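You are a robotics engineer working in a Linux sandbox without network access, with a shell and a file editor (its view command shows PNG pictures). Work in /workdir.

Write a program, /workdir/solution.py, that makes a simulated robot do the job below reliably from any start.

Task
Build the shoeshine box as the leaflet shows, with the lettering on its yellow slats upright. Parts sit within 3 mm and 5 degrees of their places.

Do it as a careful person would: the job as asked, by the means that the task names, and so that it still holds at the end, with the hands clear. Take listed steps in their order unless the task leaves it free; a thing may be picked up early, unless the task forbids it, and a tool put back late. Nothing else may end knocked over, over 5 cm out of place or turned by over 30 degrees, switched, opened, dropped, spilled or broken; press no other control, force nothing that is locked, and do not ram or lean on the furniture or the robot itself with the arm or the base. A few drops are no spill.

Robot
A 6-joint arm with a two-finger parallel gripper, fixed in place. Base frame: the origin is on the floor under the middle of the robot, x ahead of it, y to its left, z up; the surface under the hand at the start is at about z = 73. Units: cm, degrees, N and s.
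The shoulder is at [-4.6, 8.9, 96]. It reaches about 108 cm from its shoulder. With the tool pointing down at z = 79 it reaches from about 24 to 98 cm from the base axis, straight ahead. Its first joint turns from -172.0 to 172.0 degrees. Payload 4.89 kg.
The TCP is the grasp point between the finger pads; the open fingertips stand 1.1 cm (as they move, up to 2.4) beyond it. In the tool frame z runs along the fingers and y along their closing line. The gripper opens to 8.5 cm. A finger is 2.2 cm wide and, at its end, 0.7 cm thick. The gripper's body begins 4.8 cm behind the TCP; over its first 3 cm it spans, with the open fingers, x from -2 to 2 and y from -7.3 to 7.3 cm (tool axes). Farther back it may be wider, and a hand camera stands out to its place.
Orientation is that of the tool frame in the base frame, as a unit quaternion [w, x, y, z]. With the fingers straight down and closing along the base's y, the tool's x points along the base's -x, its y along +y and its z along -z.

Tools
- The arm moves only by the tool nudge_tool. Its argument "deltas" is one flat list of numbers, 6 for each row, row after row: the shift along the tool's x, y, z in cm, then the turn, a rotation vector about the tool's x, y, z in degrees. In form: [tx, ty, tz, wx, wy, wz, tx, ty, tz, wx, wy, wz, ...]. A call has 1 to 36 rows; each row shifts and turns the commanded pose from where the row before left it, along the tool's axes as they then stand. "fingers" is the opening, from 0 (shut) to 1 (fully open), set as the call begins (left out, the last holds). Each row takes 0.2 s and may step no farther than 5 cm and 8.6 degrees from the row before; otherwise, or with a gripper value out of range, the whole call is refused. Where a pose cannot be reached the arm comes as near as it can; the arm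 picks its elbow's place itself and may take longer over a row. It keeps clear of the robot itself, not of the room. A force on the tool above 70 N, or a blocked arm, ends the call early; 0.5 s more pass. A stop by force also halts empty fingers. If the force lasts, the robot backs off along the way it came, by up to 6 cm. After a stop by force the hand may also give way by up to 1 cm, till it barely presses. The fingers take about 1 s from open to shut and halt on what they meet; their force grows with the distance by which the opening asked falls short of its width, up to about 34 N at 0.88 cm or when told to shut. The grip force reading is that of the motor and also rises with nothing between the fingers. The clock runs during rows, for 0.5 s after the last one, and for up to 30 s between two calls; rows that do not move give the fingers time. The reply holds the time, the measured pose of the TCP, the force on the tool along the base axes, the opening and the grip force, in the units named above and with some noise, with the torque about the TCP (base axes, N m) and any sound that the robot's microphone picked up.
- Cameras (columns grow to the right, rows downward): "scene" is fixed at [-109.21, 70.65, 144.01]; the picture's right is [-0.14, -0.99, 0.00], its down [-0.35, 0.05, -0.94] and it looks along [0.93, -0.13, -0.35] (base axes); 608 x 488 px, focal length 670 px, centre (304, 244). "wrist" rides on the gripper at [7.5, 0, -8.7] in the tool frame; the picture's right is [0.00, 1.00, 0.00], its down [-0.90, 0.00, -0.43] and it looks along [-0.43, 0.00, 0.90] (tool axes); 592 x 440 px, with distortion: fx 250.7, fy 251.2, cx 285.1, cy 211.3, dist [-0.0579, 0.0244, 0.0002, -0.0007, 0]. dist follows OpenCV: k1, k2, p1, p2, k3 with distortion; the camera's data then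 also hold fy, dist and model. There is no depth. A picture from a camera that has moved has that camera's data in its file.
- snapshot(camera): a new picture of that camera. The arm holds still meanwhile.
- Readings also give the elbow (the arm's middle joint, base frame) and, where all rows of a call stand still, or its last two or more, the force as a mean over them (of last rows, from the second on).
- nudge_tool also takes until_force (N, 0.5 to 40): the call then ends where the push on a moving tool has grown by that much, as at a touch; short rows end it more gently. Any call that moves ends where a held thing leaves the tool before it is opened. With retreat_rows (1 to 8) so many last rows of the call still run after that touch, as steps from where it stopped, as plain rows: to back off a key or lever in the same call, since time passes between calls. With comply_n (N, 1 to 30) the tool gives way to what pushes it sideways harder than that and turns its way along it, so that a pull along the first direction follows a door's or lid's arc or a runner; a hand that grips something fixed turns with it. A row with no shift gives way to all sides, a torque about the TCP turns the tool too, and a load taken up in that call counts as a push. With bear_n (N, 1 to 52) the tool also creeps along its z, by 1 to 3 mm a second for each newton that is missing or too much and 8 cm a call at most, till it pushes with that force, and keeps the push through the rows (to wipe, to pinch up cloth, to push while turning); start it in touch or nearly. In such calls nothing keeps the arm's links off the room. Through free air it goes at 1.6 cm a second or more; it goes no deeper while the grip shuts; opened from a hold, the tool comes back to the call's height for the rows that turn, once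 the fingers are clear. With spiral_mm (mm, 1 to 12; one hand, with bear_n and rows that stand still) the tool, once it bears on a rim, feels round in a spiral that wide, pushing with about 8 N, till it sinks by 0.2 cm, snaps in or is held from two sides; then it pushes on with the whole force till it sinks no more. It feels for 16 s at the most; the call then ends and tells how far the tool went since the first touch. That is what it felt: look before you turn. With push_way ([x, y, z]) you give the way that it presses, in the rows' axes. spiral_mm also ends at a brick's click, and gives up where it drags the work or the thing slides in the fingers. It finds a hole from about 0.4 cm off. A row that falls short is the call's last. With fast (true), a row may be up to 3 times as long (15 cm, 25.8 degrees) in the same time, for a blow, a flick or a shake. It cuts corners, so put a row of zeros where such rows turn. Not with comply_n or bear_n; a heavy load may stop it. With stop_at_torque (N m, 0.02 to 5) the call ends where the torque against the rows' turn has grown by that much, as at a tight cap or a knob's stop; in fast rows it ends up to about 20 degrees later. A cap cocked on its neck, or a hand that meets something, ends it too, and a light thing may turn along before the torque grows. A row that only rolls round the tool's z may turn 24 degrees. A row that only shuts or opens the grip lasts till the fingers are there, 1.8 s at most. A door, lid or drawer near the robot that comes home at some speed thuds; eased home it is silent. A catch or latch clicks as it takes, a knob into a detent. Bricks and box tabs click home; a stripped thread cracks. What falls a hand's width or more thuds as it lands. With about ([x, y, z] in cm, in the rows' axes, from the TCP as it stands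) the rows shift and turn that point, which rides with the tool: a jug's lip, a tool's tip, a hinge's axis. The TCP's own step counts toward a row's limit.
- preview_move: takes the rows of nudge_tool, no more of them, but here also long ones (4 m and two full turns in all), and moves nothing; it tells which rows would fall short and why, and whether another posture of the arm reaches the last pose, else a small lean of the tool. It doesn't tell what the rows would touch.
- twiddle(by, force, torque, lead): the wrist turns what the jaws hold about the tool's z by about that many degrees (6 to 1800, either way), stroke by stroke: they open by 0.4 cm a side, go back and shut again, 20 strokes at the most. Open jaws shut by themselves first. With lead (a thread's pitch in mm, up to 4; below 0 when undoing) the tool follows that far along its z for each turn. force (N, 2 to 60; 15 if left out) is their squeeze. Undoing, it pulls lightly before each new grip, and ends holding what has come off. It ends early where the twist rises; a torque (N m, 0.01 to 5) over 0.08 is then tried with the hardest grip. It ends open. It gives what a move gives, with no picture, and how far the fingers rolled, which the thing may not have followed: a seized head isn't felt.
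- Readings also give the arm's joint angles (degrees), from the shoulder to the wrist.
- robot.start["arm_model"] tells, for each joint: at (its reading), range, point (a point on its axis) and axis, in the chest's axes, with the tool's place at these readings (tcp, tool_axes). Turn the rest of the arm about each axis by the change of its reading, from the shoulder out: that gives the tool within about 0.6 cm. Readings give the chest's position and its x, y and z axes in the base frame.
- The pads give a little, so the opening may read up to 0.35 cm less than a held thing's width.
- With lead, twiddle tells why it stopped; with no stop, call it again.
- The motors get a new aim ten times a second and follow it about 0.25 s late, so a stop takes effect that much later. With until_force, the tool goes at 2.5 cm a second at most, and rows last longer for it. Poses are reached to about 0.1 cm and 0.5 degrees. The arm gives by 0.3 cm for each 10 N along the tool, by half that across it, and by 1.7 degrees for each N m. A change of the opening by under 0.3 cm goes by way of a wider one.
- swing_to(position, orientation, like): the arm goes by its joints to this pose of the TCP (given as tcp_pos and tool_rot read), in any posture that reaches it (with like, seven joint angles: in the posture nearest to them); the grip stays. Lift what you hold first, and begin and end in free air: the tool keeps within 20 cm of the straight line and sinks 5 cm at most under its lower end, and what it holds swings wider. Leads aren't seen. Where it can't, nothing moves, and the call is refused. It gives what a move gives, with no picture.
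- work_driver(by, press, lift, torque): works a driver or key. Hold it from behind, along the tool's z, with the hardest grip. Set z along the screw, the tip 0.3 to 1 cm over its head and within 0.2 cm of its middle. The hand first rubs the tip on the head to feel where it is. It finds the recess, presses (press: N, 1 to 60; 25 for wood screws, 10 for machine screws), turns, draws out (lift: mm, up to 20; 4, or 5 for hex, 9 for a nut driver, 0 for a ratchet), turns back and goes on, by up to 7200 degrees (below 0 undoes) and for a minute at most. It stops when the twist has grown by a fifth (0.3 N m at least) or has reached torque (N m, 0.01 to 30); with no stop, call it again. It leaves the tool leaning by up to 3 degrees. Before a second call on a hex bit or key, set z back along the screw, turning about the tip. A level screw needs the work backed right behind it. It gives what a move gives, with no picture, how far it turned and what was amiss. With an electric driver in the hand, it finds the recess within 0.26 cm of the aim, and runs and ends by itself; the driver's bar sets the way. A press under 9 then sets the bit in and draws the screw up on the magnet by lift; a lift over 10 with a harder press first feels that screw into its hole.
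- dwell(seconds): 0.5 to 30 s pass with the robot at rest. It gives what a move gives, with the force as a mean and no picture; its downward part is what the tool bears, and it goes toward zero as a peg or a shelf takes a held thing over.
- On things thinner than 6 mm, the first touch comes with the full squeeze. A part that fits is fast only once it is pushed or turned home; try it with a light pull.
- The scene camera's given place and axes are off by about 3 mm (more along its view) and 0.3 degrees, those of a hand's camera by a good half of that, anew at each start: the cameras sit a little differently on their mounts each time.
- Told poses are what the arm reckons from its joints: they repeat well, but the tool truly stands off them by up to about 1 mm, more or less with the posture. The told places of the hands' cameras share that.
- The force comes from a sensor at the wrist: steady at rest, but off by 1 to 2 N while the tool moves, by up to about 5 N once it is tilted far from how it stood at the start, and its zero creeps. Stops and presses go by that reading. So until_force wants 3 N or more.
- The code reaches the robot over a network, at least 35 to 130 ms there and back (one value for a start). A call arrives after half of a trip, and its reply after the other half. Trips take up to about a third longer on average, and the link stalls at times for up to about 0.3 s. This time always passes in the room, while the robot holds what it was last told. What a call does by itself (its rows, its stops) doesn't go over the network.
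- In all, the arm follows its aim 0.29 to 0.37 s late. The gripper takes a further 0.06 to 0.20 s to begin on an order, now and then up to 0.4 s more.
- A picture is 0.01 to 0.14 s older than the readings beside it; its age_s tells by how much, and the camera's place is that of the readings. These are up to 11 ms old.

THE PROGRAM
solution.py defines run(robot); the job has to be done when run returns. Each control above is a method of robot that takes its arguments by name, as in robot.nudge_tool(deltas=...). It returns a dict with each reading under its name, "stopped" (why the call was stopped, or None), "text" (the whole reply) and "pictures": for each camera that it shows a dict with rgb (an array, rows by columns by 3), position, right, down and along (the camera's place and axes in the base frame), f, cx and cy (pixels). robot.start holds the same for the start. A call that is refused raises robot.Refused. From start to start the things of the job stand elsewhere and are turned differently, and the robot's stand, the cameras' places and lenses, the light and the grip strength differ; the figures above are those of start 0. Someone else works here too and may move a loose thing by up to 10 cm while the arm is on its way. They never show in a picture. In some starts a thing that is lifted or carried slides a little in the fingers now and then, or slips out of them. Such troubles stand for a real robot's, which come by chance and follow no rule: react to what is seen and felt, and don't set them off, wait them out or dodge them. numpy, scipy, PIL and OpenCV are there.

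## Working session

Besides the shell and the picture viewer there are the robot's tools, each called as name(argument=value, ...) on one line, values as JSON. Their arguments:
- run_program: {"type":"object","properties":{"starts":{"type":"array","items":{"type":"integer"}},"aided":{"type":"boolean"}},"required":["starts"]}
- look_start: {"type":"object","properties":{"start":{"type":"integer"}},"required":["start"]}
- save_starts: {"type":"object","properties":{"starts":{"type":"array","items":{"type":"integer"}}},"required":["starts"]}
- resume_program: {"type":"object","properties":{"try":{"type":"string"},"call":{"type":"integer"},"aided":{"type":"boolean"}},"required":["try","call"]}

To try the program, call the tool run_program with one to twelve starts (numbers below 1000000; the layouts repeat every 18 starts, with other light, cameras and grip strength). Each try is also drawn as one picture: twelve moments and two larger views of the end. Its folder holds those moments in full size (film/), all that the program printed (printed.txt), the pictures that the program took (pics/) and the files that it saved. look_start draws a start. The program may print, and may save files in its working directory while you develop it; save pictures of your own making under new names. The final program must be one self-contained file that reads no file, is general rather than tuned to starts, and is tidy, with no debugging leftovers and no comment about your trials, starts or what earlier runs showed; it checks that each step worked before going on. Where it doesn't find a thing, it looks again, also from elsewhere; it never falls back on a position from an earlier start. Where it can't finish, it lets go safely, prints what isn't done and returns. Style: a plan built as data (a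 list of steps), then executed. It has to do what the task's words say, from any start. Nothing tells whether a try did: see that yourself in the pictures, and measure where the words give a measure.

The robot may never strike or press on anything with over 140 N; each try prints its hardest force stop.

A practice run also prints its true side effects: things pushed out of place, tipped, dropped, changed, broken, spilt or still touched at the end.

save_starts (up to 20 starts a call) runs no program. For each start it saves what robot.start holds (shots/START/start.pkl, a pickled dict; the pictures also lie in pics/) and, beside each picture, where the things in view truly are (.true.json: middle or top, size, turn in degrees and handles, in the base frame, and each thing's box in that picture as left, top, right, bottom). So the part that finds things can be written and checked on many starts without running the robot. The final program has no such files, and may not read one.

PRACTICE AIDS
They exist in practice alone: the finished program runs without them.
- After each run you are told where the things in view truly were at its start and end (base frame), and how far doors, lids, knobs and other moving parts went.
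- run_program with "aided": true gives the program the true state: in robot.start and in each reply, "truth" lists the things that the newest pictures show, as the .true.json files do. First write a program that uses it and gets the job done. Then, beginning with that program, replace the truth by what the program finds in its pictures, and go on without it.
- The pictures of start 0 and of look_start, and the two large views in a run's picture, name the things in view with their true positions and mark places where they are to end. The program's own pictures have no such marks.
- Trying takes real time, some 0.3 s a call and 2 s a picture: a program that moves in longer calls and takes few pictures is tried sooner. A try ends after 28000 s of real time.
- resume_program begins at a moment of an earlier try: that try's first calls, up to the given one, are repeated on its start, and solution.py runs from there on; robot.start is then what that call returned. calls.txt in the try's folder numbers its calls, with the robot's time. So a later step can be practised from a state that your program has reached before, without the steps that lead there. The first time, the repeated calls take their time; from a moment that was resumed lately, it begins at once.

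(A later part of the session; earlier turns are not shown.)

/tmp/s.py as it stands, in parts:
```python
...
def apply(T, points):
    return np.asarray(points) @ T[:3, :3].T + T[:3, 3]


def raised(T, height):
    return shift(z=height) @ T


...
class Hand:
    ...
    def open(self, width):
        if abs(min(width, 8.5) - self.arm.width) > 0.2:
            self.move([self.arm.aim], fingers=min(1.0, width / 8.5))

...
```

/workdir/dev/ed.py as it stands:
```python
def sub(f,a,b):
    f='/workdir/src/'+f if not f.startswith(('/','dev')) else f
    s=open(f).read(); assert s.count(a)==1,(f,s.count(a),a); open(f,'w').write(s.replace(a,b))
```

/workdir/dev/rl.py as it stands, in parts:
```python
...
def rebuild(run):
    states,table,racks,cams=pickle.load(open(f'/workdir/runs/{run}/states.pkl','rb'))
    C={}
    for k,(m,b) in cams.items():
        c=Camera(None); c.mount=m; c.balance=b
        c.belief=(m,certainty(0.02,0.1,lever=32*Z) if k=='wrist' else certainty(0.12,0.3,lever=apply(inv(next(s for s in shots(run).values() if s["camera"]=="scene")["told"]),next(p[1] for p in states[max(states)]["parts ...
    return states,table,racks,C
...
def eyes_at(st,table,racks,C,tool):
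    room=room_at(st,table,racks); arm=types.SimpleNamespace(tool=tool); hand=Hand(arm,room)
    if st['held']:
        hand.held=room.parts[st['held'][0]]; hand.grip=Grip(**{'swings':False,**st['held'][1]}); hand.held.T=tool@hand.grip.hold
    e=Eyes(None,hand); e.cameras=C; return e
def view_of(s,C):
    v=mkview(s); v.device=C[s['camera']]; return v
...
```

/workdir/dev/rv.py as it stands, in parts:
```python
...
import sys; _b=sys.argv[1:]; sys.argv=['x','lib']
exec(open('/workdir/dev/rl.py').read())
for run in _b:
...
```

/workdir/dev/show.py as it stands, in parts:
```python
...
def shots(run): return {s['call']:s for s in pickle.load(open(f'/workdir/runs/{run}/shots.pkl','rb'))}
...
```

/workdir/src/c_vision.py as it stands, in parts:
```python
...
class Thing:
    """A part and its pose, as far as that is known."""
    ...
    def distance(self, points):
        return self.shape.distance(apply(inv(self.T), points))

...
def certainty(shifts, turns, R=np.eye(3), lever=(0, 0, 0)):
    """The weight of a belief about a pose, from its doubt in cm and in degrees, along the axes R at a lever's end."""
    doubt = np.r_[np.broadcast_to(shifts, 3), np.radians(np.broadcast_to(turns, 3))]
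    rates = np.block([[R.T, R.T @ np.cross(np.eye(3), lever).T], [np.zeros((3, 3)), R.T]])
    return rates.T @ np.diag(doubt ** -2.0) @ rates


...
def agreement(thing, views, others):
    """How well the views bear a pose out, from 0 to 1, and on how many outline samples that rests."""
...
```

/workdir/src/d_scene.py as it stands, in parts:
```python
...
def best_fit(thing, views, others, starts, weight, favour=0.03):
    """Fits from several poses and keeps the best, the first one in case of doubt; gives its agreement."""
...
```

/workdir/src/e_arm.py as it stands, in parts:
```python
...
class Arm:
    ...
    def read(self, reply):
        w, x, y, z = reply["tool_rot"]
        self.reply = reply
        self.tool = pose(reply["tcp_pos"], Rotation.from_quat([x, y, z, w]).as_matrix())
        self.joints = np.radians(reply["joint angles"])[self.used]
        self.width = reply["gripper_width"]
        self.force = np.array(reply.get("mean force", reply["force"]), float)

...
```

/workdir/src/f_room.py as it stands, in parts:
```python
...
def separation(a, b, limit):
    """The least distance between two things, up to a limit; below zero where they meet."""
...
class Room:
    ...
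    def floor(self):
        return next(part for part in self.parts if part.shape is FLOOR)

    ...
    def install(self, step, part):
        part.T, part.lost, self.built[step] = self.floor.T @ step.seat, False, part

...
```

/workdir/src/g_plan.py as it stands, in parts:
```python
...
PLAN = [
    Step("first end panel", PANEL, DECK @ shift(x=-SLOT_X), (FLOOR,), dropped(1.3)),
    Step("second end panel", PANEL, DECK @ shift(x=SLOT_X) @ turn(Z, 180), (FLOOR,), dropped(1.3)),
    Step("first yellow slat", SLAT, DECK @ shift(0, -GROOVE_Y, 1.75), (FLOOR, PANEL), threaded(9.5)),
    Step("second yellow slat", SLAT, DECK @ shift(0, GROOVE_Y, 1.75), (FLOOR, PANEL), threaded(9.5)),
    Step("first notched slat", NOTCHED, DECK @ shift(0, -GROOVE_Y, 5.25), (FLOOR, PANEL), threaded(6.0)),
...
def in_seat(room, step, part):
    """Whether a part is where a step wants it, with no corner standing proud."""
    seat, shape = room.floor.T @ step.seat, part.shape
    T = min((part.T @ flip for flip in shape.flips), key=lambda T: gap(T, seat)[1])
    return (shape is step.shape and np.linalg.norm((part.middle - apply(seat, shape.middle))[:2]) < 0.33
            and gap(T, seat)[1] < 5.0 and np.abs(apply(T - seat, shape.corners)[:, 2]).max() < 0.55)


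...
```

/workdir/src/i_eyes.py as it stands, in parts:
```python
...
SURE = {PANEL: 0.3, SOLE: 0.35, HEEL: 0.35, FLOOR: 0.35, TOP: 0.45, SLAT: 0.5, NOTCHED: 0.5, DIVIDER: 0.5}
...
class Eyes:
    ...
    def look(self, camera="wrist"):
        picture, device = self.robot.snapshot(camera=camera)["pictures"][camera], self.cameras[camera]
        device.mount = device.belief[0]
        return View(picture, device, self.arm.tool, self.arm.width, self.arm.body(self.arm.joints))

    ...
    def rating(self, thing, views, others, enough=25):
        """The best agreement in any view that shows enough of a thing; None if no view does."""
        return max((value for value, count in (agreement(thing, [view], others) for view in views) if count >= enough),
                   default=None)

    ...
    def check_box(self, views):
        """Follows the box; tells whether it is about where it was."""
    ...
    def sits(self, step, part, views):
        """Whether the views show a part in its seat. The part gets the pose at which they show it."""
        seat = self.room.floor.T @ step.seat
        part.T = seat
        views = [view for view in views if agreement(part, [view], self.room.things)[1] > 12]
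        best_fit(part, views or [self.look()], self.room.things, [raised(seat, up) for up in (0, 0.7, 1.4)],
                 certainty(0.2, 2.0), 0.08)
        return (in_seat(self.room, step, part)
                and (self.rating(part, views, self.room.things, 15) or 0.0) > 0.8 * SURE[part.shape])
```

```bash
cd /workdir && cat src/d_scene.py | sed -n 1,185p; ls runs/021_start82 | head -20; cat runs/021_start82/printed.txt | tail -20
```

```text
# ---------------------------------------------------------------- the scene

def lying(height, axis=X, degrees=0):
    return shift(z=TABLE + height) @ turn(axis, degrees)


# How many there are of each shape, and the ways that it usually lies.
STOCK = {
    PANEL: (2, [lying(1.6)]),
    FLOOR: (1, [lying(0.8)]),
    DIVIDER: (3, [lying(0.5)]),
    TOP: (1, [lying(1.0), lying(2.1)]),
    NOTCHED: (2, [lying(2.0), lying(0.6, X, 90), lying(1.8, X, 50)]),
    SLAT: (2, [lying(2.0), lying(0.6, X, 90), lying(1.8, X, 50)]),
    SOLE: (1, [lying(1.0), lying(1.6), lying(1.15, X, 24), lying(1.15, X, -24)]),
    HEEL: (1, [lying(1.0), lying(1.6), lying(1.1, X, 26), lying(1.1, X, -26)]),
}


def tumbled(shape, levels):
    """The many ways that a shape may lie after a fall, on things as high as the levels."""
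    long = shape.half[0] > 10
    slopes = either(0, 12, 26, 42, 60) if long else either(0, 22, 45, 68, 90)
    rolls, ways = np.arange(0, 360, 30 if long else 22.5), []
    for T in (turn(Y, slope) @ turn(X, roll) for slope in slopes for roll in rolls):
        if all((T @ flip)[2] @ other[2] < (0.98 if long else 0.95) for other in ways for flip in shape.flips):
            ways.append(T)
    return [raised(T, TABLE + level - apply(T, shape.corners)[:, 2].min()) for T in ways for level in levels]


# Moves that leave a shape's outline nearly the same.
REVERSALS = {PANEL: turn(Z, 180), NOTCHED: turn(X, 180), SOLE: turn(Z, 180), HEEL: turn(Z, 180)}
ROCKING = [turn(axis, degrees) for axis in (X, Y) for degrees in both(10)]
SLIPS = {DIVIDER: [shift(y=y) for y in both(1.5)], SOLE: ROCKING, HEEL: ROCKING}


def overlap(thing, other):
    """How deep two things reach into each other, where they do."""
    if np.linalg.norm(thing.middle - other.middle) > thing.shape.radius + other.shape.radius:
        return 0.0
    return max(np.mean(b.distance(apply(a.T, a.shape.skin[:200])) < 0.15) for a, b in ((thing, other), (other, thing)))


def lettering(thing, views, others):
    """Above zero if a slat's lettering stands upright in its frame, below if it is upside down."""
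    ink = cv2.GaussianBlur(np.float32([[c == "#" for c in row] for row in LETTERING]), (0, 0), 1.0, sigmaY=0.3)
    ink -= ink.mean(1, keepdims=True)
    ink = ink - ink[::-1, ::-1]
    x, z = np.meshgrid(np.linspace(-6, 6, ink.shape[1]), np.linspace(1.05, -1.05, ink.shape[0]))
    total = 0.0
    for view in views:
        toward = unit(apply(inv(thing.T), view.camera[:3, 3]))[1]
        side = np.sign(toward)
        points = apply(thing.T, np.c_[-side * x.ravel(), np.full(x.size, 0.42 * side), z.ravel()])
        free = view.shows(points) & ~hidden(view, points, [other for other in others if other is not thing])
        if abs(toward) > 0.2 and free.mean() > 0.3:
            free = free.reshape(x.shape)
            shade = sample(view.image, view.project(points)[0].reshape(*x.shape, 2))[..., 0]
            shade = (shade - (shade * free).sum(1, keepdims=True) / (free.sum(1, keepdims=True) + 1e-6)) * free
            total -= (unit(shade.ravel()) @ unit(ink.ravel())) * abs(toward)
    return total


def settle(thing, views, others, reaches=(5, 3.5, 2.5, 1.5)):
    """Fits a rough pose and those that look like it, and keeps the best; gives how well the views bear it out."""
    shape, quality = thing.shape, -1.0
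    for twist in [np.eye(4)] + ([REVERSALS[shape]] if shape in REVERSALS else []) + SLIPS.get(shape, []):
        trial = Thing(shape, thing.T @ twist)
        fit([trial], views, others, reaches)
        value = agreement(trial, views, others)[0]
        if value + 0.025 * (trial.T - thing.T)[2, 2] > quality:
            quality, thing.T = value, trial.T
        if quality < 0.15:
            break
    if shape is SLAT and lettering(thing, views, others) < -0.15 * thing.T[2, 2]:
        thing.T = thing.T @ turn(X, 180)
    return quality


def check_way_round(thing, views, others):
    """Reverses a pose if the views clearly show the thing the other way round."""
    if thing.shape is SLAT and lettering(thing, views, others) < -0.2:
        thing.T = thing.T @ turn(X, 180)
    elif thing.shape in REVERSALS:
        twin = Thing(thing.shape, thing.T @ REVERSALS[thing.shape])
        others = [other for other in others if other is not thing]
        fit([twin], views, others, (6, 4, 2.5, 1.5), {twin: (twin.T, certainty(0.15, 1.2))})
        if agreement(twin, views, others)[0] > agreement(thing, views, others)[0] + 0.08:
            thing.T = twin.T


def cameras_of(views):
    return list(dict.fromkeys(view.device for view in views))


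def best_fit(thing, views, others, starts, weight, favour=0.03):
    """Fits from several poses and keeps the best, the first one in case of doubt; gives its agreement."""
    others, cameras, results = [other for other in others if other is not thing], cameras_of(views), []
    for T in starts:
        trial = Thing(thing.shape, T)
        for camera in cameras:
            camera.mount = camera.belief[0]
        fit([trial], views, others, (7, 4.5, 2.5, 1.5), {trial: (T, weight)}, cameras)
        values, counts = np.transpose([agreement(trial, [view], others) for view in views])
        counts = np.minimum(counts, 30)
        results.append((values @ counts / max(counts.sum(), 20), trial.T, [camera.mount for camera in cameras]))
    quality, thing.T, mounts = max(results, key=lambda entry: entry[0] + favour * (entry is results[0]))
    for camera, mount in zip(cameras, mounts):
        camera.mount = mount
    return quality


def best_views(views, point, most):
    """The views that show a point from nearest by."""
    point = np.array([point])
    views = [view for view in views if view.shows(point + [[3, 0, 0], [-3, 0, 0], [0, 3, 0], [0, -3, 0]]).any()]
    return sorted(views, key=lambda view: np.linalg.norm(view.camera[:3, 3] - point))[:most]


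def find(shape, count, attitudes, cloud, views, others, least=0.3):
    """Up to count things of a shape that the views show, besides the others."""
    rough = [(score, T) for attitude in attitudes for score, T in search(cloud, shape, attitude, count + 4)
             if all(overlap(Thing(shape, T), other) < 0.5 for other in others)]
    trials = []
    for score, T in sorted(rough, key=lambda entry: -entry[0])[:3 * count + 6 + len(attitudes) // 3]:
        thing = Thing(shape, T)
        trials += [(score, Thing(shape, T)), (polish(cloud, thing), thing)]
    found, tried = [], []
    for _, thing in sorted(trials, key=lambda entry: -entry[0]):
        sure = [other for quality, other in found if quality > 0.7]
        if len(sure) >= count or len(tried) == 30 + 6 * count:
            break
        if (any(overlap(thing, other) > 0.3 for other in sure + others)
                or sum(np.linalg.norm(thing.middle - middle) < 3 for middle in tried) > 15):
            continue
        tried.append(thing.middle)
        witnesses = best_views(views, thing.middle, 7)
        quality = settle(thing, witnesses, others + sure) * min(1.0, (len(witnesses) + 1) / 4)
        if thing.corners[:, 2].min() > TABLE - 1.0:
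            found.append((quality, thing))
    result = []
    for quality, thing in sorted(found, key=lambda entry: -entry[0]):
        if quality > least and len(result) < count and all(overlap(thing, other) < 0.3 for other in others + result):
            result.append(thing)
    return result


def find_leaflet(cloud, parts):
    """The leaflet, which faces the parts and stands clear of them. The edges of its sheet tell just where."""
    middles, side = np.array([part.middle for part in parts]), np.linspace((21, 0, 0.5), (21, 7.4, 15.9), 24)
    rim = np.vstack([side, side * (-1, 1, 1), block(np.linspace(-20, 20, 24), [0], [0])])
    beyond = rim + 1.5 * np.repeat([X, -X, -Y], 24, 0)
    poses = [T @ turn(Z, yaw) @ shift(x, y) for _, T in search(cloud, LEAFLET, lying(0.0), 12)
             if apply(inv(T), middles)[:, 1].mean() < -5
             for yaw, x, y in block(either(0, 1), np.arange(-12, 12.1, 0.5), either(0, 0.4))]
    scores = [np.mean(cloud.smooth(apply(T, rim), EDGE) - cloud.smooth(apply(T, beyond), EDGE)) for T in poses]
    leaflets = (Thing(LEAFLET, poses[i]) for i in np.argsort(scores)[::-1] if scores[i] > 0.25)
    return next((leaflet for leaflet in leaflets if leaflet.distance(middles).min() > 0), Thing(LEAFLET))


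def find_racks(views, things):
    """Spots at which something low and brown stands on the table, besides the things."""
    return Cloud(views, without=things).spots(BROWN, TABLE + 1.0, 0.42)


def white_balance(device, views):
    """Sets a camera's colour cast so that the table is grey."""
    grid = block(range(-10, 90, 2), range(-10, 100, 2), [TABLE])
    grid = grid[np.abs(np.hypot(grid[:, 0], grid[:, 1]) - 65) < 20]
    colours = np.vstack([view.at(cv2.blur(view.image, (5, 5)), view.project(grid[view.shows(grid)])[0])
                         for view in views])
    colours = colours[(colours.mean(1) > 25) & (colours.mean(1) < 200)]
    colours, grey = colours / colours.mean(1, keepdims=True), np.ones(3)
    for radius in (0.2, 0.12, 0.07, 0.05, 0.05):
        near = colours[np.linalg.norm(colours - grey, axis=1) < radius]
        grey = np.median(near, 0) if len(near) > 20 else grey
    device.balance = 1 / grey
    for view in views:
        view.paint()
calls.txt
film
film.png
log.txt
moves.txt
pics
printed.txt
shots.pkl
solution.py
states.pkl
first notched slat: the notched slat slipped out of the fingers
first notched slat: the notched slat slipped out of the fingers
second notched slat: no part can be taken to its seat
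second notched slat: no part can be taken to its seat
second notched slat: no part can be taken to its seat
second notched slat: no part can be taken to its seat
Not done: second notched slat, first divider, second divider, third divider, top board, heel tread, sole tread
```

```bash
cd /workdir && grep -n "^def \|^class " src/c_vision.py; sed -n '/^def agreement/,/^def [b-z]/p' src/c_vision.py; for s in 82 83 84 85 86 87 88 89 90 91 92 93; do echo "== $s"; cat runs/021_start$s/printed.txt | cut -c1-150 | tail -14; done
```

```text
13:class Thing:
36:class Camera:
43:class View:
140:def sample(layer, pixels):
145:def hidden(view, points, things):
156:def visible_edges(view, thing, others):
167:def visible_skin(view, thing, others, most=250):
179:def match_edges(view, thing, seen, reach, pivot=0.0):
218:def certainty(shifts, turns, R=np.eye(3), lever=(0, 0, 0)):
225:def fit(things, views, others, reaches, beliefs=None, cameras=(), rigid=False):
274:def agreement(thing, views, others):
293:class Cloud:
331:def template(shape, attitude):
359:def search(cloud, shape, attitude, most):
386:def polish(cloud, thing):
def agreement(thing, views, others):
    """How well the views bear a pose out, from 0 to 1, and on how many outline samples that rests."""
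    others = [other for other in others if other is not thing]
    edges, faces = [np.zeros(0)], [np.zeros(0)]
    for view in views:
        keep, rim = visible_edges(view, thing, others)
        if rim.sum() > 2:
            _, offset, weight = match_edges(view, thing, (keep[rim], rim[rim]), 1.5)
            edges.append(np.minimum(1, 3 * weight) * np.exp(-0.5 * (offset / 0.9) ** 2))
            keep = visible_skin(view, thing, others)
            if len(keep):
                faces.append(view.tint(thing.shape.skin_colour[keep],
                                       view.project(apply(thing.T, thing.shape.skin[keep]))[0]))
    edges, faces = np.concatenate(edges), np.concatenate(faces)
    return edges.sum() / (len(edges) + 5) * min(1.0, (faces.sum() + 1) / (len(faces) + 2) / 0.6), len(edges)


# ---------------------------------------------------------------- finding shapes

class Cloud:
    """How much each spot above the table has each colour, taken over several views."""

    def __init__(self, views, low=LOW, high=HIGH, without=()):
        self.low = np.r_[low, TABLE - 1.0]
        self.count = ((np.r_[high, TABLE + 19.0] - self.low) / CELL).astype(int) + 1
        total = np.zeros((*self.count[::-1], 8), np.float32)
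        for view in views:
            rows, columns = np.indices(view.size[::-1])
            steep = -unit(view.rays(np.c_[columns.ravel(), rows.ravel()]))[:, 2].reshape(rows.shape)
            weight = np.float32(view.clear_of(without) * np.clip(steep, 0, 1) ** 2)
            layers = np.dstack(view.layers[:EDGE] + [view.edges(), np.full_like(view.clear, 255)]) * weight[..., None]
            halves = [np.ascontiguousarray(half, np.uint8) for half in np.dsplit(layers, 2)]
            for k in range(self.count[2]):
                plane = np.c_[CELL * np.eye(4, 2), np.r_[self.low + k * CELL * Z, 1]]
                warp = view.lens @ inv(view.camera)[:3] @ plane
                for i, half in enumerate(halves):
                    total[k, ..., 4 * i:4 * i + 4] += cv2.warpPerspective(
                        half, warp, tuple(self.count[:2]), flags=cv2.WARP_INVERSE_MAP | cv2.INTER_LINEAR)
        self.values = np.ascontiguousarray(np.moveaxis(total[..., :7] / (total[..., 7:] + 40), 3, 0))

    def spots(self, colour, height, least):
        """The places at a height that have a colour."""
        k = min(int(round((height - self.low[2]) / CELL)), self.count[2] - 1)
        j, i = np.nonzero(self.values[colour, k] > least)
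        return self.low + CELL * np.c_[i, j, np.full(len(i), k)]

    def cells(self, points, colours):
        i, j, k = np.moveaxis(np.rint(points / CELL).astype(int), -1, 0)
        return ((colours * self.count[2] + k) * self.count[1] + j) * self.count[0] + i

    def smooth(self, points, colours):
        i, j, k = np.moveaxis((points - self.low) / CELL, -1, 0)
        stack = self.values.reshape(-1, *self.values.shape[2:])
        k = np.clip(k, 0, self.count[2] - 1) + colours * self.count[2]
        return ndimage.map_coordinates(stack, [k, j, i], order=1, prefilter=False)


def template(shape, attitude):
== 82
first notched slat: the notched slat slipped out of the fingers
first notched slat: the notched slat slipped out of the fingers
second notched slat: no part can be taken to its seat
second notched slat: no part can be taken to its seat
second notched slat: no part can be taken to its seat
second notched slat: no part can be taken to its seat
Not done: second notched slat, first divider, second divider, third divider, top board, heel tread, sole tread
== 83
The shoeshine box is built.
== 84
first end panel: things have shifted about the notched slat
second yellow slat: the yellow slat slipped out of the fingers
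heel tread: the heel tread slipped out of the fingers
The shoeshine box is built.
== 85
first notched slat: the notched slat slipped out of the fingers
The shoeshine box is built.
== 86
The shoeshine box is built.
== 87
The shoeshine box is built.
== 88
The shoeshine box is built.
== 89
second notched slat: things have shifted about the notched slat
second notched slat: things have shifted about the notched slat
second divider: the divider slipped out of the fingers
first yellow slat: it is not in its place
first yellow slat: no part can be taken to its seat
first yellow slat: no part can be taken to its seat
first yellow slat: no part can be taken to its seat
first yellow slat: no part can be taken to its seat
Not done: first yellow slat
== 90
first yellow slat: it is not in its place
first yellow slat: the yellow slat is not to be found
first yellow slat: the yellow slat is not to be found
first yellow slat: the yellow slat is not to be found
first yellow slat: the yellow slat is not to be found
Not done: first yellow slat
== 91
sole tread: the sole tread slipped out of the fingers
sole tread: no part can be taken to its seat
sole tread: no part can be taken to its seat
sole tread: no part can be taken to its seat
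sole tread: no part can be taken to its seat
Not done: sole tread
== 92
The shoeshine box is built.
== 93
first end panel: the sole tread slipped out of the fingers
sole tread: the sole tread slipped out of the fingers
sole tread: the sole tread slipped out of the fingers
sole tread: the sole tread slipped out of the fingers
The shoeshine box is built.
```

```bash
cd /workdir && cat dev/show.py | head -50; cat > dev/r_sits.py <<'EOF'
# replays the final inspection: r_sits.py RUN CALL(last scene shot of the inspection) ...
import sys; _b=sys.argv[1:]; sys.argv=['x','lib']
exec(open('/workdir/dev/rl.py').read())
for run in _b:
    run,_,call=run.partition(':')
    S=shots(run); states,table,racks,C=rebuild(run)
    calls=sorted(S)
    full=[c for c in calls if len(states[c]['built'])==12 and S[c]['camera']=='scene' and not states[c]['held']]
    if not full: continue
    c=int(call) if call else full[0]
    i=calls.index(c); use=calls[i-4:i+1]
    e=eyes_at(states[c],table,racks,C,S[c]['tool']); views=[view_of(S[k],C) for k in use]
    ok=e.check_box(views); out=[]
    for step,part in list(e.room.built.items()):
        r=e.sits(step,part,views); seat=e.room.floor.T@step.seat
        out.append(f"{'ok' if r else 'NO'}:{(e.rating(part,views,e.room.things,15) or 0):.2f}/{np.abs(apply(part.T-seat,part.shape.corners)[:,2]).max():.2f}")
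        e.room.install(step,part)
    print(run,use,ok,' '.join(out))
EOF
python dev/r_sits.py 021_start8{3,4,5,6,7,8,9} 021_start9{0,2,3}
```

```text
# usage: show.py RUN call [call ...]  -> v/show.png with the believed poses drawn
exec(open('/workdir/dev/lib.py').read())
SH=dict(SHAPES,leaflet=LEAFLET)
def mkview(s):
    v=View.__new__(View); v.device=Camera(None); v.device.mount=s['mount']; v.device.balance=s['balance']
    v.tool,v.width,v.told,v.f,v.centre=s['tool'],s['width'],s['told'],s['f'],s['centre']
    v.lens=np.array([[v.f,0,v.centre[0]],[0,v.f,v.centre[1]],[0,0,1]])
    v.image=cv2.imdecode(s['jpg'],1).astype(np.float32); v.size=np.array(v.image.shape[1::-1])
    v.clear=np.unpackbits(s['clear'])[:v.size.prod()].reshape(v.size[::-1]); v.paint(); return v
def shots(run): return {s['call']:s for s in pickle.load(open(f'/workdir/runs/{run}/shots.pkl','rb'))}
def things_of(s): return [Thing(SH[n],T) for n,T,h in s['things']]
if __name__=='__main__':
    S=shots(sys.argv[1]); ims=[]; args=sys.argv[2:]
    plain='-p' in args; zoom='-z' in args; args=[a for a in args if a[0]!='-']
    if not args: print([(c,s['camera'][0]) for c,s in S.items()]); sys.exit()
    for a in args:
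        c=min(S,key=lambda c:abs(c-int(a))); s=S[c]; v=mkview(s)
        im=draw(v,[] if plain else things_of(s),scale=3 if zoom else 2)
        if s['camera']=='scene':
            u,w=(v.project(s['tool'][:3,3]-[0,0,8])[0]*(3 if zoom else 2)).astype(int); u=np.clip(u,240,im.shape[1]-240); w=np.clip(w,180,im.shape[0]-180)
            im=im[w-180:w+180,u-240:u+240]
        elif zoom:
            u,w=(v.project(apply(s['tool'],[0,0,4]))[0]*3).astype(int); w=np.clip(w,345,im.shape[0]-345); im=im[w-345:w+345,u-460:u+460]
        im=cv2.resize(im,(800,600) if len(args)<5 else (600,450),interpolation=cv2.INTER_AREA)
        cv2.putText(im,str(c),(5,25),0,0.8,(0,255,255),2); ims.append(im)
    n=2 if len(ims)<5 else 3; n=min(n,len(ims))
    while len(ims)%n: ims.append(ims[0]*0)
    cv2.imwrite('/workdir/v/show.png',np.vstack([np.hstack(ims[i:i+n]) for i in range(0,len(ims),n)]))
021_start83 [444, 447, 449, 451, 452] True ok:0.79/0.01 ok:0.76/0.05 ok:0.73/0.10 ok:0.81/0.10 ok:0.83/0.09 ok:0.76/0.06 ok:0.65/0.10 ok:0.76/0.10 ok:0.67/0.10 ok:0.87/0.03 ok:0.69/0.09 ok:0.71/0.02
021_start84 [571, 573, 575, 577, 578] True ok:0.78/0.08 ok:0.73/0.04 ok:0.59/0.12 ok:0.76/0.07 ok:0.83/0.10 ok:0.85/0.02 ok:0.78/0.08 ok:0.81/0.06 ok:0.80/0.08 ok:0.86/0.02 ok:0.80/0.04 ok:0.73/0.04
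021_start85 [498, 500, 502, 504, 505] True ok:0.83/0.02 ok:0.71/0.14 ok:0.76/0.20 ok:0.86/0.28 ok:0.71/0.41 ok:0.87/0.29 ok:0.83/0.04 ok:0.75/0.01 ok:0.73/0.02 ok:0.90/0.05 ok:0.79/0.09 ok:0.77/0.02
021_start86 [451, 453, 455, 457, 458] True ok:0.70/0.10 ok:0.70/0.01 NO:0.80/1.29 ok:0.89/0.11 ok:0.78/0.05 ok:0.84/0.02 ok:0.67/0.05 ok:0.79/0.11 ok:0.67/0.07 ok:0.90/0.04 ok:0.70/0.07 ok:0.73/0.03
021_start87 [529, 531, 533, 535, 536] True ok:0.70/0.09 ok:0.73/0.07 ok:0.89/0.10 ok:0.88/0.03 ok:0.83/0.07 ok:0.87/0.05 ok:0.78/0.04 ok:0.75/0.04 ok:0.69/0.05 ok:0.91/0.01 ok:0.76/0.07 ok:0.86/0.02
021_start88 [447, 450, 452, 455, 456] True ok:0.78/0.06 ok:0.81/0.05 ok:0.90/0.11 ok:0.88/0.25 ok:0.82/0.40 ok:0.85/0.31 ok:0.89/0.06 ok:0.80/0.09 ok:0.80/0.06 ok:0.91/0.03 ok:0.84/0.08 ok:0.73/0.04
021_start89 [491, 493, 495, 498, 499] True ok:0.86/0.09 ok:0.81/0.04 NO:0.78/1.36 ok:0.86/0.09 ok:0.79/0.18 ok:0.79/0.16 ok:0.79/0.05 ok:0.84/0.07 ok:0.82/0.07 ok:0.92/0.07 ok:0.80/0.05 ok:0.78/0.02
021_start90 [504, 506, 509, 511, 512] True ok:0.70/0.07 ok:0.73/0.07 NO:0.85/0.56 ok:0.85/0.11 ok:0.72/0.08 ok:0.84/0.14 ok:0.81/0.03 ok:0.79/0.03 ok:0.77/0.02 ok:0.89/0.04 ok:0.72/0.09 ok:0.82/0.05
021_start92 [483, 485, 487, 489, 490] True ok:0.78/0.12 ok:0.77/0.09 ok:0.88/0.08 ok:0.68/0.07 ok:0.73/0.08 ok:0.82/0.08 ok:0.72/0.03 ok:0.78/0.05 ok:0.80/0.05 ok:0.88/0.02 ok:0.74/0.05 ok:0.67/0.05
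021_start93 [662, 664, 666, 668, 669] True ok:0.68/0.09 ok:0.77/0.08 ok:0.81/0.08 ok:0.70/0.03 ok:0.75/0.18 ok:0.85/0.17 ok:0.73/0.08 ok:0.79/0.06 ok:0.88/0.06 ok:0.88/0.05 ok:0.62/0.06 ok:0.76/0.04
```

```bash
cd /workdir && cat runs/021_start85/log.txt | tail -40 | cut -c1-220; ls runs/021_start85 runs/021_start85/film; python dev/show.py 021_start85 498 500 502 504 -z
```

```text
[403]   confirm heel tread [(0.74, 163)] [-0.   -0.01  0.04] [ 0.  -0.5  0.9]
[405]   confirm heel tread [(0.7, 163)] [-0.01  0.03 -0.01] [ 0.3 -0.   0.4]
[409]   closed 7.4 [0.44 0.   0.52] [ 0.09 -0.07 -0.04]
[412]   load [(0.7, 77), (0.86, 49)] [ 0.   -0.01  0.11] [1.  0.8 0.1] bite 1.25
[418]   load [(0.59, 83), (0.84, 47)] [-0.02  0.01  0.7 ] [-0.7  1.8  0. ] bite 0.55
[424]   press -0.06 [ 0.01 -1.35 12.26] [-0.04, 0.09, -0.01]
[427]   load [(0.75, 82), (0.79, 30)] [-0.01 -0.01 -0.14] [ 0.5 -0.5  0.4] bite 0.69
[431]   sits heel tread True [(0.64, 163), (0.83, 108)] [ 0.07 -0.01  0.08] [-0.6  0.9 -0.6]
[431] sole tread JOB insert sole tread [31.6 70.6 74.5] tilt 0 cost 0.0 w 5.7 7.7 slant 0 0s
[436]   confirm sole tread [(0.79, 216)] [ 0.01 -0.14  0.13] [-0.  -0.1 -0.1]
[439]   confirm sole tread [(0.78, 216)] [ 0.03 -0.01  0.01] [ 0.   0.1 -0.1]
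[443]   closed 5.71 [ 0.38 -0.24  3.23] [-0.1  -0.02 -0.09]
[446]   load [(0.69, 151), (0.85, 75)] [-0.02  0.01  0.09] [-0.7 -0.5 -0. ] bite 0.63
[450]   load [(0.56, 151), (0.83, 51)] [-0.06 -0.01  0.23] [1.2 0.7 0.4] bite 0.39
[454] STOP  stopped in row 6: the force on the tool changed by [37.97, 51.22, 93.19] [0.4, 0.7, 0.1]
[457]   press 1.14 [-1.38 -1.39 10.9 ] [-0.11, 0.08, -0.03]
[460]   load [(0.66, 154), (0.81, 48)] [-0.05 -0.02 -0.01] [ 1.3 -0.5  0.5] bite 0.41
[465]   load [(0.61, 152), (0.83, 50)] [-0.   -0.   -0.03] [-0.1 -0.2 -0.1] bite 0.44
[469] STOP  stopped in row 6: the force on the tool changed by [37.95, 51.2, 93.2] [1.4, 1.0, 0.5]
[472]   press 1.19 [-0.9  -1.44 10.57] [-0.11, 0.11, -0.01]
[475]   load [(0.68, 154), (0.82, 47)] [ 0.   -0.    0.01] [-0.2 -0.4  0.1] bite 0.43
[479]   load [(0.63, 153), (0.83, 49)] [-0.01 -0.01  0.01] [ 0.5 -0.2 -0.2] bite 0.42
[487]   press -0.04 [-1.68 -2.19 13.31] [-0.07, 0.06, 0.03]
[490]   load [(0.73, 135), (0.75, 20)] [-0.01 -0.02 -0.06] [ 1.1 -1.2  0.3] bite 0.49
[494]   sits sole tread True [(0.79, 212), (0.84, 128)] [-0.05  0.04  0.14] [-0.7  0.7 -0.8]
[494]   inspect
[505]   sits first end panel True [(0.48, 46), (0.61, 74), (0.68, 89), (0.7, 103), (0.9, 79)] [ 0.    0.   -0.01] [ 0.  -0.1 -0.1]
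[505]   sits second end panel True [(0.72, 71), (0.63, 65), (0.38, 36), (0.62, 67), (0.71, 78)] [-0.   -0.01 -0.1 ] [ 0.1 -0.4  0.2]
[505]   sits first yellow slat True [(0.76, 48), (0.0, 0), (0.07, 24), (0.06, 28), (0.0, 0)] [0.04 0.07 0.2 ] [ 0.4 -0.4  0.2]
[505]   sits second yellow slat True [(0.09, 23), (0.1, 29), (0.86, 48), (0.0, 0), (0.73, 31)] [0.01 0.02 0.08] [-0.8  1.5  0.7]
[505]   sits first notched slat True [(0.85, 100), (0.0, 0), (0.0, 0), (0.65, 74), (0.07, 8)] [0.   0.14 0.35] [ 0.8 -0.9 -0. ]
[505]   sits second notched slat True [(0.0, 0), (0.8, 78), (0.86, 92), (0.0, 0), (0.9, 76)] [-0.17  0.    0.29] [-0.4  0.3  0.1]
[505]   sits first divider True [(0.72, 59), (0.66, 26), (0.85, 58), (0.6, 31), (0.8, 38)] [0.06 0.   0.03] [-0.1 -0.   0.2]
[505]   sits second divider True [(0.79, 60), (0.54, 34), (0.56, 58), (0.72, 22), (0.71, 19)] [0.07 0.05 0.  ] [-0.1  0.1  0.2]
[505]   sits third divider True [(0.74, 60), (0.66, 26), (0.78, 58), (0.72, 24), (0.77, 28)] [0.09 0.01 0.01] [-0.1  0.   0.2]
[505]   sits top board True [(0.83, 66), (0.88, 98), (0.87, 60), (0.89, 108), (0.92, 98)] [ 0.03 -0.01  0.  ] [ 0.3 -0.3 -0.1]
[505]   sits heel tread True [(0.75, 80), (0.71, 52), (0.76, 83), (0.62, 136), (0.84, 99)] [ 0.07 -0.04  0.04] [ 0.2  0.7 -0.6]
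[505]   sits sole tread True [(0.75, 75), (0.72, 167), (0.73, 95), (0.58, 44), (0.81, 79)] [ 0.02 -0.   -0.01] [-0.2  0.1 -0.6]
[508] NOTE The shoeshine box is built.
[508] cpu 56 pictures 153
runs/021_start85:
calls.txt
film
film.png
log.txt
moves.txt
pics
printed.txt
shots.pkl
solution.py
states.pkl

runs/021_start85/film:
00_0s.png
01_100s.png
02_173s.png
03_327s.png
04_463s.png
05_556s.png
06_634s.png
07_726s.png
08_789s.png
09_845s.png
10_877s.png
11_912s.png
```

View /workdir/v/show.png

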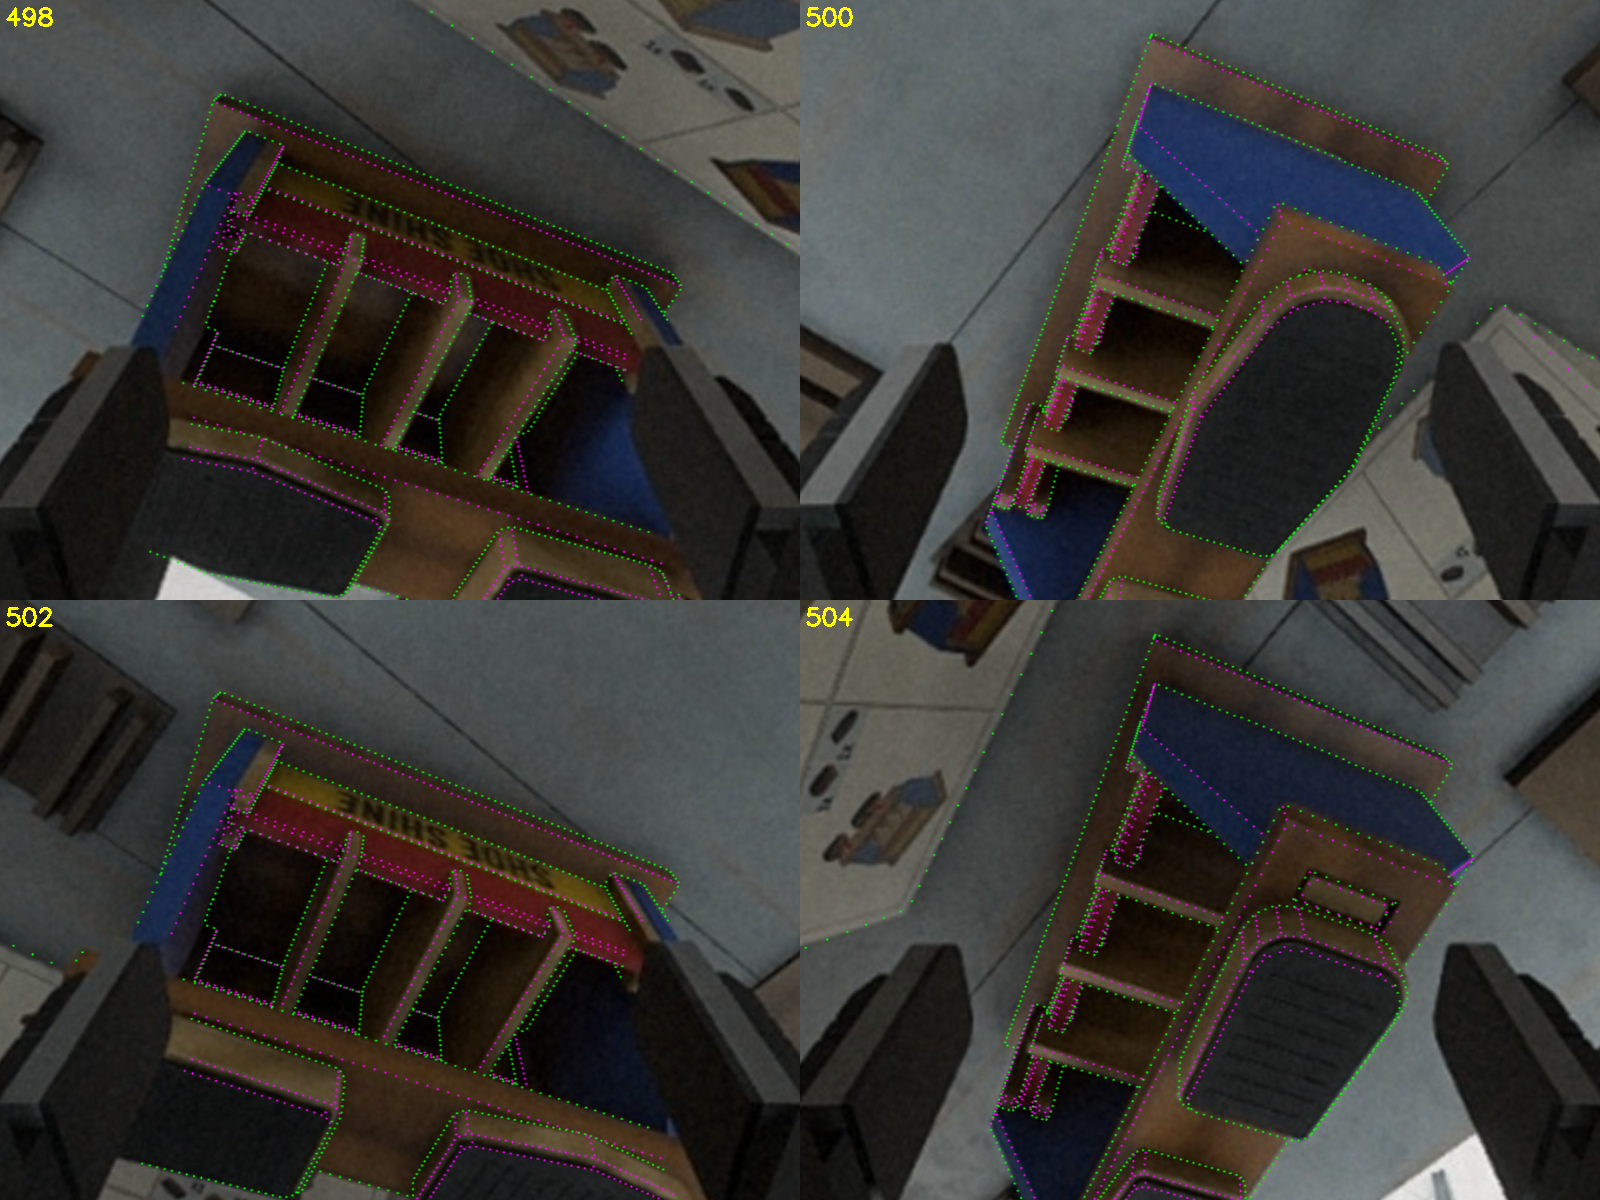

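```bash
cd /workdir && python - <<'EOF'
exec(open('dev/ed.py').read())
sub('i_eyes.py','''        """Whether the views show a part in its seat. The part gets the pose at which they show it."""
        seat = self.room.floor.T @ step.seat
        part.T = seat
        views = [view for view in views if agreement(part, [view], self.room.things)[1] > 12]
        best_fit(part, views or [self.look()], self.room.things, [raised(seat, up) for up in (0, 0.7, 1.4)],
                 certainty(0.2, 2.0), 0.08)
        return (in_seat(self.room, step, part)
                and (self.rating(part, views, self.room.things, 15) or 0.0) > 0.8 * SURE[part.shape])
''','''        """Whether the views show a part in its seat; one that lies under another cannot stand proud by itself.
        The part gets the pose at which they show it."""
        room, seat = self.room, self.room.floor.T @ step.seat
        part.T, starts = seat, [raised(seat, up) for up in (0, 0.7, 1.4)]
        views = [view for view in views if agreement(part, [view], room.things)[1] > 12] or [self.look()]
        if any(separation(Thing(part.shape, starts[1]), other, 0.0) < -0.2 for other in room.box if other is not part):
            best_fit(part, views, room.things, [seat], certainty((0.1, 0.1, 0.02), 0.2))
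        else:
            best_fit(part, views, room.things, starts, certainty(0.2, 2.0), 0.08)
        return in_seat(room, step, part) and (self.rating(part, views, room.things, 15) or 0.0) > 0.8 * SURE[part.shape]
''')
EOF
cat dev/lib.py | head -20; python dev/r_sits.py 021_start8{3,4,5,6,7,8,9} 021_start9{0,2,3}
```

```text
import glob,sys,pickle,json,time,os
os.environ.setdefault('OPENBLAS_NUM_THREADS','1')
for _f in sorted(glob.glob('/workdir/src/*.py')): exec(compile(open(_f).read(),_f,'exec'))
cv2.setNumThreads(1)
sys.path.insert(0,'/workdir/dev'); from mont import mont
np.set_printoptions(precision=3,suppress=True,linewidth=170)
SHAPES={s.name:s for s in (FLOOR,PANEL,SLAT,NOTCHED,DIVIDER,TOP,SOLE,HEEL)}
SEEDS=[4]+[s for s in range(18,36) if s!=22]
def load(seed): return pickle.load(open(f'/workdir/data/s{seed}.pkl','rb'))
def truths(S):
    out=[]
    for s in S:
        for t in s['truth'] or []:
            if not any(o['name']==t['name'] and np.linalg.norm(np.subtract(o['centre'],t['centre']))<1 for o in out): out.append(t)
    return out
def draw(view,things,scale=2,col=(0,255,0)):
    im=cv2.resize(np.clip(view.image[:,:,::-1],0,255).astype('uint8'),None,fx=scale,fy=scale,interpolation=cv2.INTER_CUBIC)
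    things=[t for t in things if t.T is not None]
    for th in things:
        e=visible_edges(view,th,[o for o in things if o is not th])
021_start83 [444, 447, 449, 451, 452] True ok:0.80/0.00 ok:0.76/0.01 ok:0.73/0.10 ok:0.81/0.10 ok:0.82/0.01 ok:0.75/0.01 ok:0.65/0.10 ok:0.76/0.10 ok:0.67/0.10 ok:0.87/0.01 ok:0.71/0.00 ok:0.71/0.00
021_start84 [571, 573, 575, 577, 578] True ok:0.78/0.02 ok:0.72/0.01 ok:0.59/0.12 ok:0.76/0.07 ok:0.80/0.00 ok:0.79/0.01 ok:0.78/0.08 ok:0.81/0.06 ok:0.80/0.08 ok:0.86/0.01 ok:0.81/0.00 ok:0.75/0.01
021_start85 [498, 500, 502, 504, 505] True ok:0.83/0.00 ok:0.71/0.02 ok:0.76/0.20 ok:0.86/0.28 ok:0.73/0.01 ok:0.89/0.02 ok:0.83/0.04 ok:0.75/0.01 ok:0.73/0.02 ok:0.91/0.03 ok:0.78/0.02 ok:0.76/0.01
021_start86 [451, 453, 455, 457, 458] True ok:0.73/0.01 ok:0.70/0.00 NO:0.80/1.29 ok:0.89/0.11 ok:0.76/0.00 ok:0.83/0.01 ok:0.67/0.05 ok:0.79/0.11 ok:0.67/0.07 ok:0.91/0.02 ok:0.71/0.01 ok:0.74/0.01
021_start87 [529, 531, 533, 535, 536] True ok:0.69/0.01 ok:0.73/0.02 ok:0.89/0.10 ok:0.88/0.03 ok:0.78/0.00 ok:0.87/0.01 ok:0.78/0.04 ok:0.75/0.04 ok:0.69/0.05 ok:0.90/0.01 ok:0.77/0.01 ok:0.86/0.01
021_start88 [447, 450, 452, 455, 456] True ok:0.79/0.02 ok:0.81/0.01 ok:0.90/0.11 ok:0.88/0.25 ok:0.79/0.00 ok:0.86/0.01 ok:0.89/0.06 ok:0.80/0.09 ok:0.80/0.06 ok:0.91/0.01 ok:0.82/0.01 ok:0.76/0.01
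021_start89 [491, 493, 495, 498, 499] True ok:0.85/0.01 ok:0.81/0.01 NO:0.78/1.36 ok:0.86/0.09 ok:0.79/0.00 ok:0.78/0.01 ok:0.79/0.05 ok:0.84/0.07 ok:0.82/0.07 ok:0.92/0.03 ok:0.73/0.01 ok:0.78/0.01
021_start90 [504, 506, 509, 511, 512] True ok:0.71/0.01 ok:0.75/0.01 NO:0.85/0.56 ok:0.85/0.11 ok:0.71/0.00 ok:0.84/0.01 ok:0.81/0.03 ok:0.79/0.03 ok:0.77/0.02 ok:0.89/0.02 ok:0.72/0.00 ok:0.78/0.01
021_start92 [483, 485, 487, 489, 490] True ok:0.77/0.03 ok:0.77/0.01 ok:0.88/0.08 ok:0.68/0.07 ok:0.67/0.01 ok:0.79/0.00 ok:0.72/0.03 ok:0.78/0.05 ok:0.80/0.05 ok:0.88/0.01 ok:0.75/0.01 ok:0.62/0.01
021_start93 [662, 664, 666, 668, 669] True ok:0.66/0.02 ok:0.78/0.01 ok:0.81/0.08 ok:0.70/0.03 ok:0.72/0.01 ok:0.81/0.01 ok:0.73/0.08 ok:0.79/0.06 ok:0.88/0.06 ok:0.87/0.01 ok:0.67/0.00 ok:0.72/0.01
```

```bash
cd /workdir && python - <<'EOF'
exec(open('dev/ed.py').read())
sub('i_eyes.py','''        if any(separation(Thing(part.shape, starts[1]), other, 0.0) < -0.2 for other in room.box if other is not part):
''','''        above = [room.built[later] for later in PLAN[PLAN.index(step) + 1:] if later in room.built]
        if any(other.distance(apply(starts[1], part.shape.skin)).min() < -0.15 for other in above):
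''')
EOF
python dev/r_sits.py 021_start8{3,4,5,6,7,8,9} 021_start9{0,2,3}
```

```text
021_start83 [444, 447, 449, 451, 452] True ok:0.80/0.00 ok:0.76/0.01 ok:0.72/0.00 ok:0.80/0.00 ok:0.82/0.01 ok:0.75/0.01 ok:0.65/0.10 ok:0.76/0.10 ok:0.67/0.10 ok:0.87/0.01 ok:0.69/0.09 ok:0.71/0.02
021_start84 [571, 573, 575, 577, 578] True ok:0.78/0.02 ok:0.72/0.01 ok:0.58/0.01 ok:0.76/0.00 ok:0.80/0.00 ok:0.79/0.01 ok:0.78/0.08 ok:0.81/0.06 ok:0.80/0.08 ok:0.86/0.01 ok:0.80/0.04 ok:0.73/0.04
021_start85 [498, 500, 502, 504, 505] True ok:0.83/0.00 ok:0.71/0.02 ok:0.74/0.00 ok:0.83/0.01 ok:0.73/0.01 ok:0.89/0.02 ok:0.83/0.04 ok:0.75/0.01 ok:0.73/0.02 ok:0.91/0.03 ok:0.79/0.09 ok:0.77/0.02
021_start86 [451, 453, 455, 457, 458] True ok:0.73/0.01 ok:0.70/0.00 ok:0.83/0.00 ok:0.88/0.00 ok:0.76/0.00 ok:0.83/0.01 ok:0.67/0.05 ok:0.79/0.11 ok:0.67/0.07 ok:0.91/0.02 ok:0.70/0.07 ok:0.73/0.03
021_start87 [529, 531, 533, 535, 536] True ok:0.69/0.01 ok:0.73/0.02 ok:0.89/0.00 ok:0.86/0.00 ok:0.78/0.00 ok:0.87/0.01 ok:0.78/0.04 ok:0.75/0.04 ok:0.69/0.05 ok:0.90/0.01 ok:0.76/0.07 ok:0.86/0.02
021_start88 [447, 450, 452, 455, 456] True ok:0.79/0.02 ok:0.81/0.01 ok:0.89/0.01 ok:0.87/0.00 ok:0.79/0.00 ok:0.86/0.01 ok:0.89/0.06 ok:0.80/0.09 ok:0.80/0.06 ok:0.91/0.01 ok:0.84/0.08 ok:0.73/0.04
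021_start89 [491, 493, 495, 498, 499] True ok:0.85/0.01 ok:0.81/0.01 ok:0.74/0.00 ok:0.87/0.00 ok:0.79/0.00 ok:0.78/0.01 ok:0.79/0.05 ok:0.84/0.07 ok:0.82/0.07 ok:0.92/0.03 ok:0.80/0.05 ok:0.78/0.02
021_start90 [504, 506, 509, 511, 512] True ok:0.71/0.01 ok:0.75/0.01 ok:0.85/0.00 ok:0.86/0.00 ok:0.71/0.00 ok:0.84/0.01 ok:0.81/0.03 ok:0.79/0.03 ok:0.77/0.02 ok:0.89/0.02 ok:0.72/0.09 ok:0.82/0.05
021_start92 [483, 485, 487, 489, 490] True ok:0.77/0.03 ok:0.77/0.01 ok:0.87/0.01 ok:0.67/0.00 ok:0.67/0.01 ok:0.79/0.00 ok:0.72/0.03 ok:0.78/0.05 ok:0.80/0.05 ok:0.88/0.01 ok:0.74/0.05 ok:0.67/0.05
021_start93 [662, 664, 666, 668, 669] True ok:0.66/0.02 ok:0.78/0.01 ok:0.78/0.00 ok:0.70/0.00 ok:0.72/0.01 ok:0.81/0.01 ok:0.73/0.08 ok:0.79/0.06 ok:0.88/0.06 ok:0.87/0.01 ok:0.62/0.06 ok:0.76/0.04
```

```bash
cd /workdir && cat runs/021_start82/log.txt | sed -n '/second yellow slat True/,$p' | cut -c1-200 | head -90
```

```text
[160]   sits second yellow slat True [(0.92, 113), (0.84, 47)] [ 0.02  0.02 -0.03] [ 0.5  0.5 -0.3]
[160] first notched slat JOB insert notched slat [19.6 55.5 75.2] tilt 0 cost 0.0 w 0.8 2.8 slant 0 1s
[165]   confirm notched slat [(0.91, 122)] [ 0.01  0.02 -0.03] [ 0.2 -0.2 -0.1]
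[168]   confirm notched slat [(0.92, 121)] [0.01 0.01 0.  ] [-0.   0.1  0. ]
[172]   closed 0.79 [ 0.13 -0.11  0.4 ] [ 0.06  0.03 -0.06]
[175]   load [(0.86, 48), (0.89, 112)] [ 0.03 -0.01 -0.05] [-0. -0.  0.] bite 2.24
[176] STOP {'heard': 'thud'} stopped in row 9: the held thing left the tool; th [21.91, 56.65, 97.64] [0.4, 0.3, -0.5]
[177] NOTE first notched slat: the notched slat slipped out of the fingers
[177]   let_go
[188]   found notched slat [19.8 55.7 75.1] 48 up [-0.    1.   -0.01] 0.8
[188] first notched slat JOB stand_up notched slat [19.8 55.7 75.1] tilt 89 cost 0.8 w 3.5 4.7 slant 1 1s
[191]   confirm notched slat [(0.92, 138)] [ 0.03 -0.02 -0.03] [-0.2  0.2 -0. ]
[194]   confirm notched slat [(0.94, 136)] [0.04 0.01 0.01] [ 0.  -0.1 -0. ]
[198]   closed 3.53 [0.03 0.34 1.43] [ 0.12  0.1  -0.07]
[201]   load [(0.92, 86), (0.94, 100)] [-0.03 -0.    0.05] [ 0.5 -0.3  0.1] bite 0.36
[201]   stand_up
[202] STOP {'heard': 'thud'} stopped in row 8: the held thing left the tool; th [24.71, 52.24, 89.32] [1.0, 1.0, -0.5]
[203] NOTE first notched slat: the notched slat slipped out of the fingers
[203]   let_go
[215]   found notched slat [29.3 49.3 74.3] 25 up [-0.09 -0.99 -0.05] 0.87
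[215] first notched slat JOB stand_up notched slat [29.3 49.3 74.3] tilt 87 cost 1.4 w 3.5 4.7 slant 6 0s
[218]   confirm notched slat [(0.93, 140)] [ 0.04 -0.   -0.02] [-0.1  0.1 -0. ]
[221]   confirm notched slat [(0.92, 139)] [-0.03 -0.01 -0.01] [ 0. -0.  0.]
[225]   closed 3.53 [0.5  0.26 0.54] [-0.11 -0.11 -0.06]
[228]   load [(0.9, 76), (0.9, 90)] [-0.06  0.03  0.03] [-1.9 -0.  -0.3] bite 0.4
[228]   stand_up
[233]   load [(0.83, 75), (0.82, 90)] [ 0.   -0.02 -0.06] [ 0.5 -0.1  0. ] bite 0.46
[244]   confirm notched slat [(0.92, 106)] [-0. -0.  0.] [0.2 0.1 0. ]
[249]   confirm notched slat [(0.91, 79)] [ 0. -0.  0.] [-0.  -0.1  0. ]
[249] first notched slat JOB insert notched slat [16.5 58.7 75.2] tilt 0 cost 0.0 w 0.8 2.8 slant 0 2s
[254]   confirm notched slat [(0.9, 122)] [ 0.01  0.02 -0.03] [-0.2  0.2 -0. ]
[257]   confirm notched slat [(0.93, 121)] [ 0.02  0.01 -0.  ] [0. 0. 0.]
[261]   closed 0.79 [-0.1   0.82  0.02] [ 0.03 -0.03  0.02]
[264]   load [(0.85, 41), (0.93, 115)] [-0.01  0.    0.  ] [ 0.  -0.4  0. ] bite 2.26
[269]   load [(0.87, 49), (0.92, 108)] [ 0.04 -0.01  0.  ] [-0.   0.2  0. ] bite 2.26
[281]   press -0.02 [-0.9   1.39 12.09] [-0.01, -0.07, 0.0]
[284]   load [(0.86, 40), (0.85, 42)] [ 0.01 -0.01 -0.03] [-0.   0.4 -0. ] bite 2.31
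[288]   sits first notched slat True [(0.86, 116), (0.87, 56)] [-0.02  0.02 -0.03] [ 0.3 -0.1 -0. ]
[288] NOTE second notched slat: no part can be taken to its seat
[288]   let_go
[299]   found notched slat [39.3 44.2 74.8] 40 up [-0.    0.2   0.98] 0.92
[299] NOTE second notched slat: no part can be taken to its seat
[299]   let_go
[308]   found notched slat [39.3 44.2 74.7] 40 up [-0.    0.2   0.98] 0.93
[308] NOTE second notched slat: no part can be taken to its seat
[308]   let_go
[317]   found notched slat [39.3 44.2 74.8] 40 up [-0.    0.2   0.98] 0.94
[317] NOTE second notched slat: no part can be taken to its seat
[320] NOTE Not done: second notched slat, first divider, second divider, third divider, top board, heel tread, sole tread
[320] cpu 73 pictures 98
```

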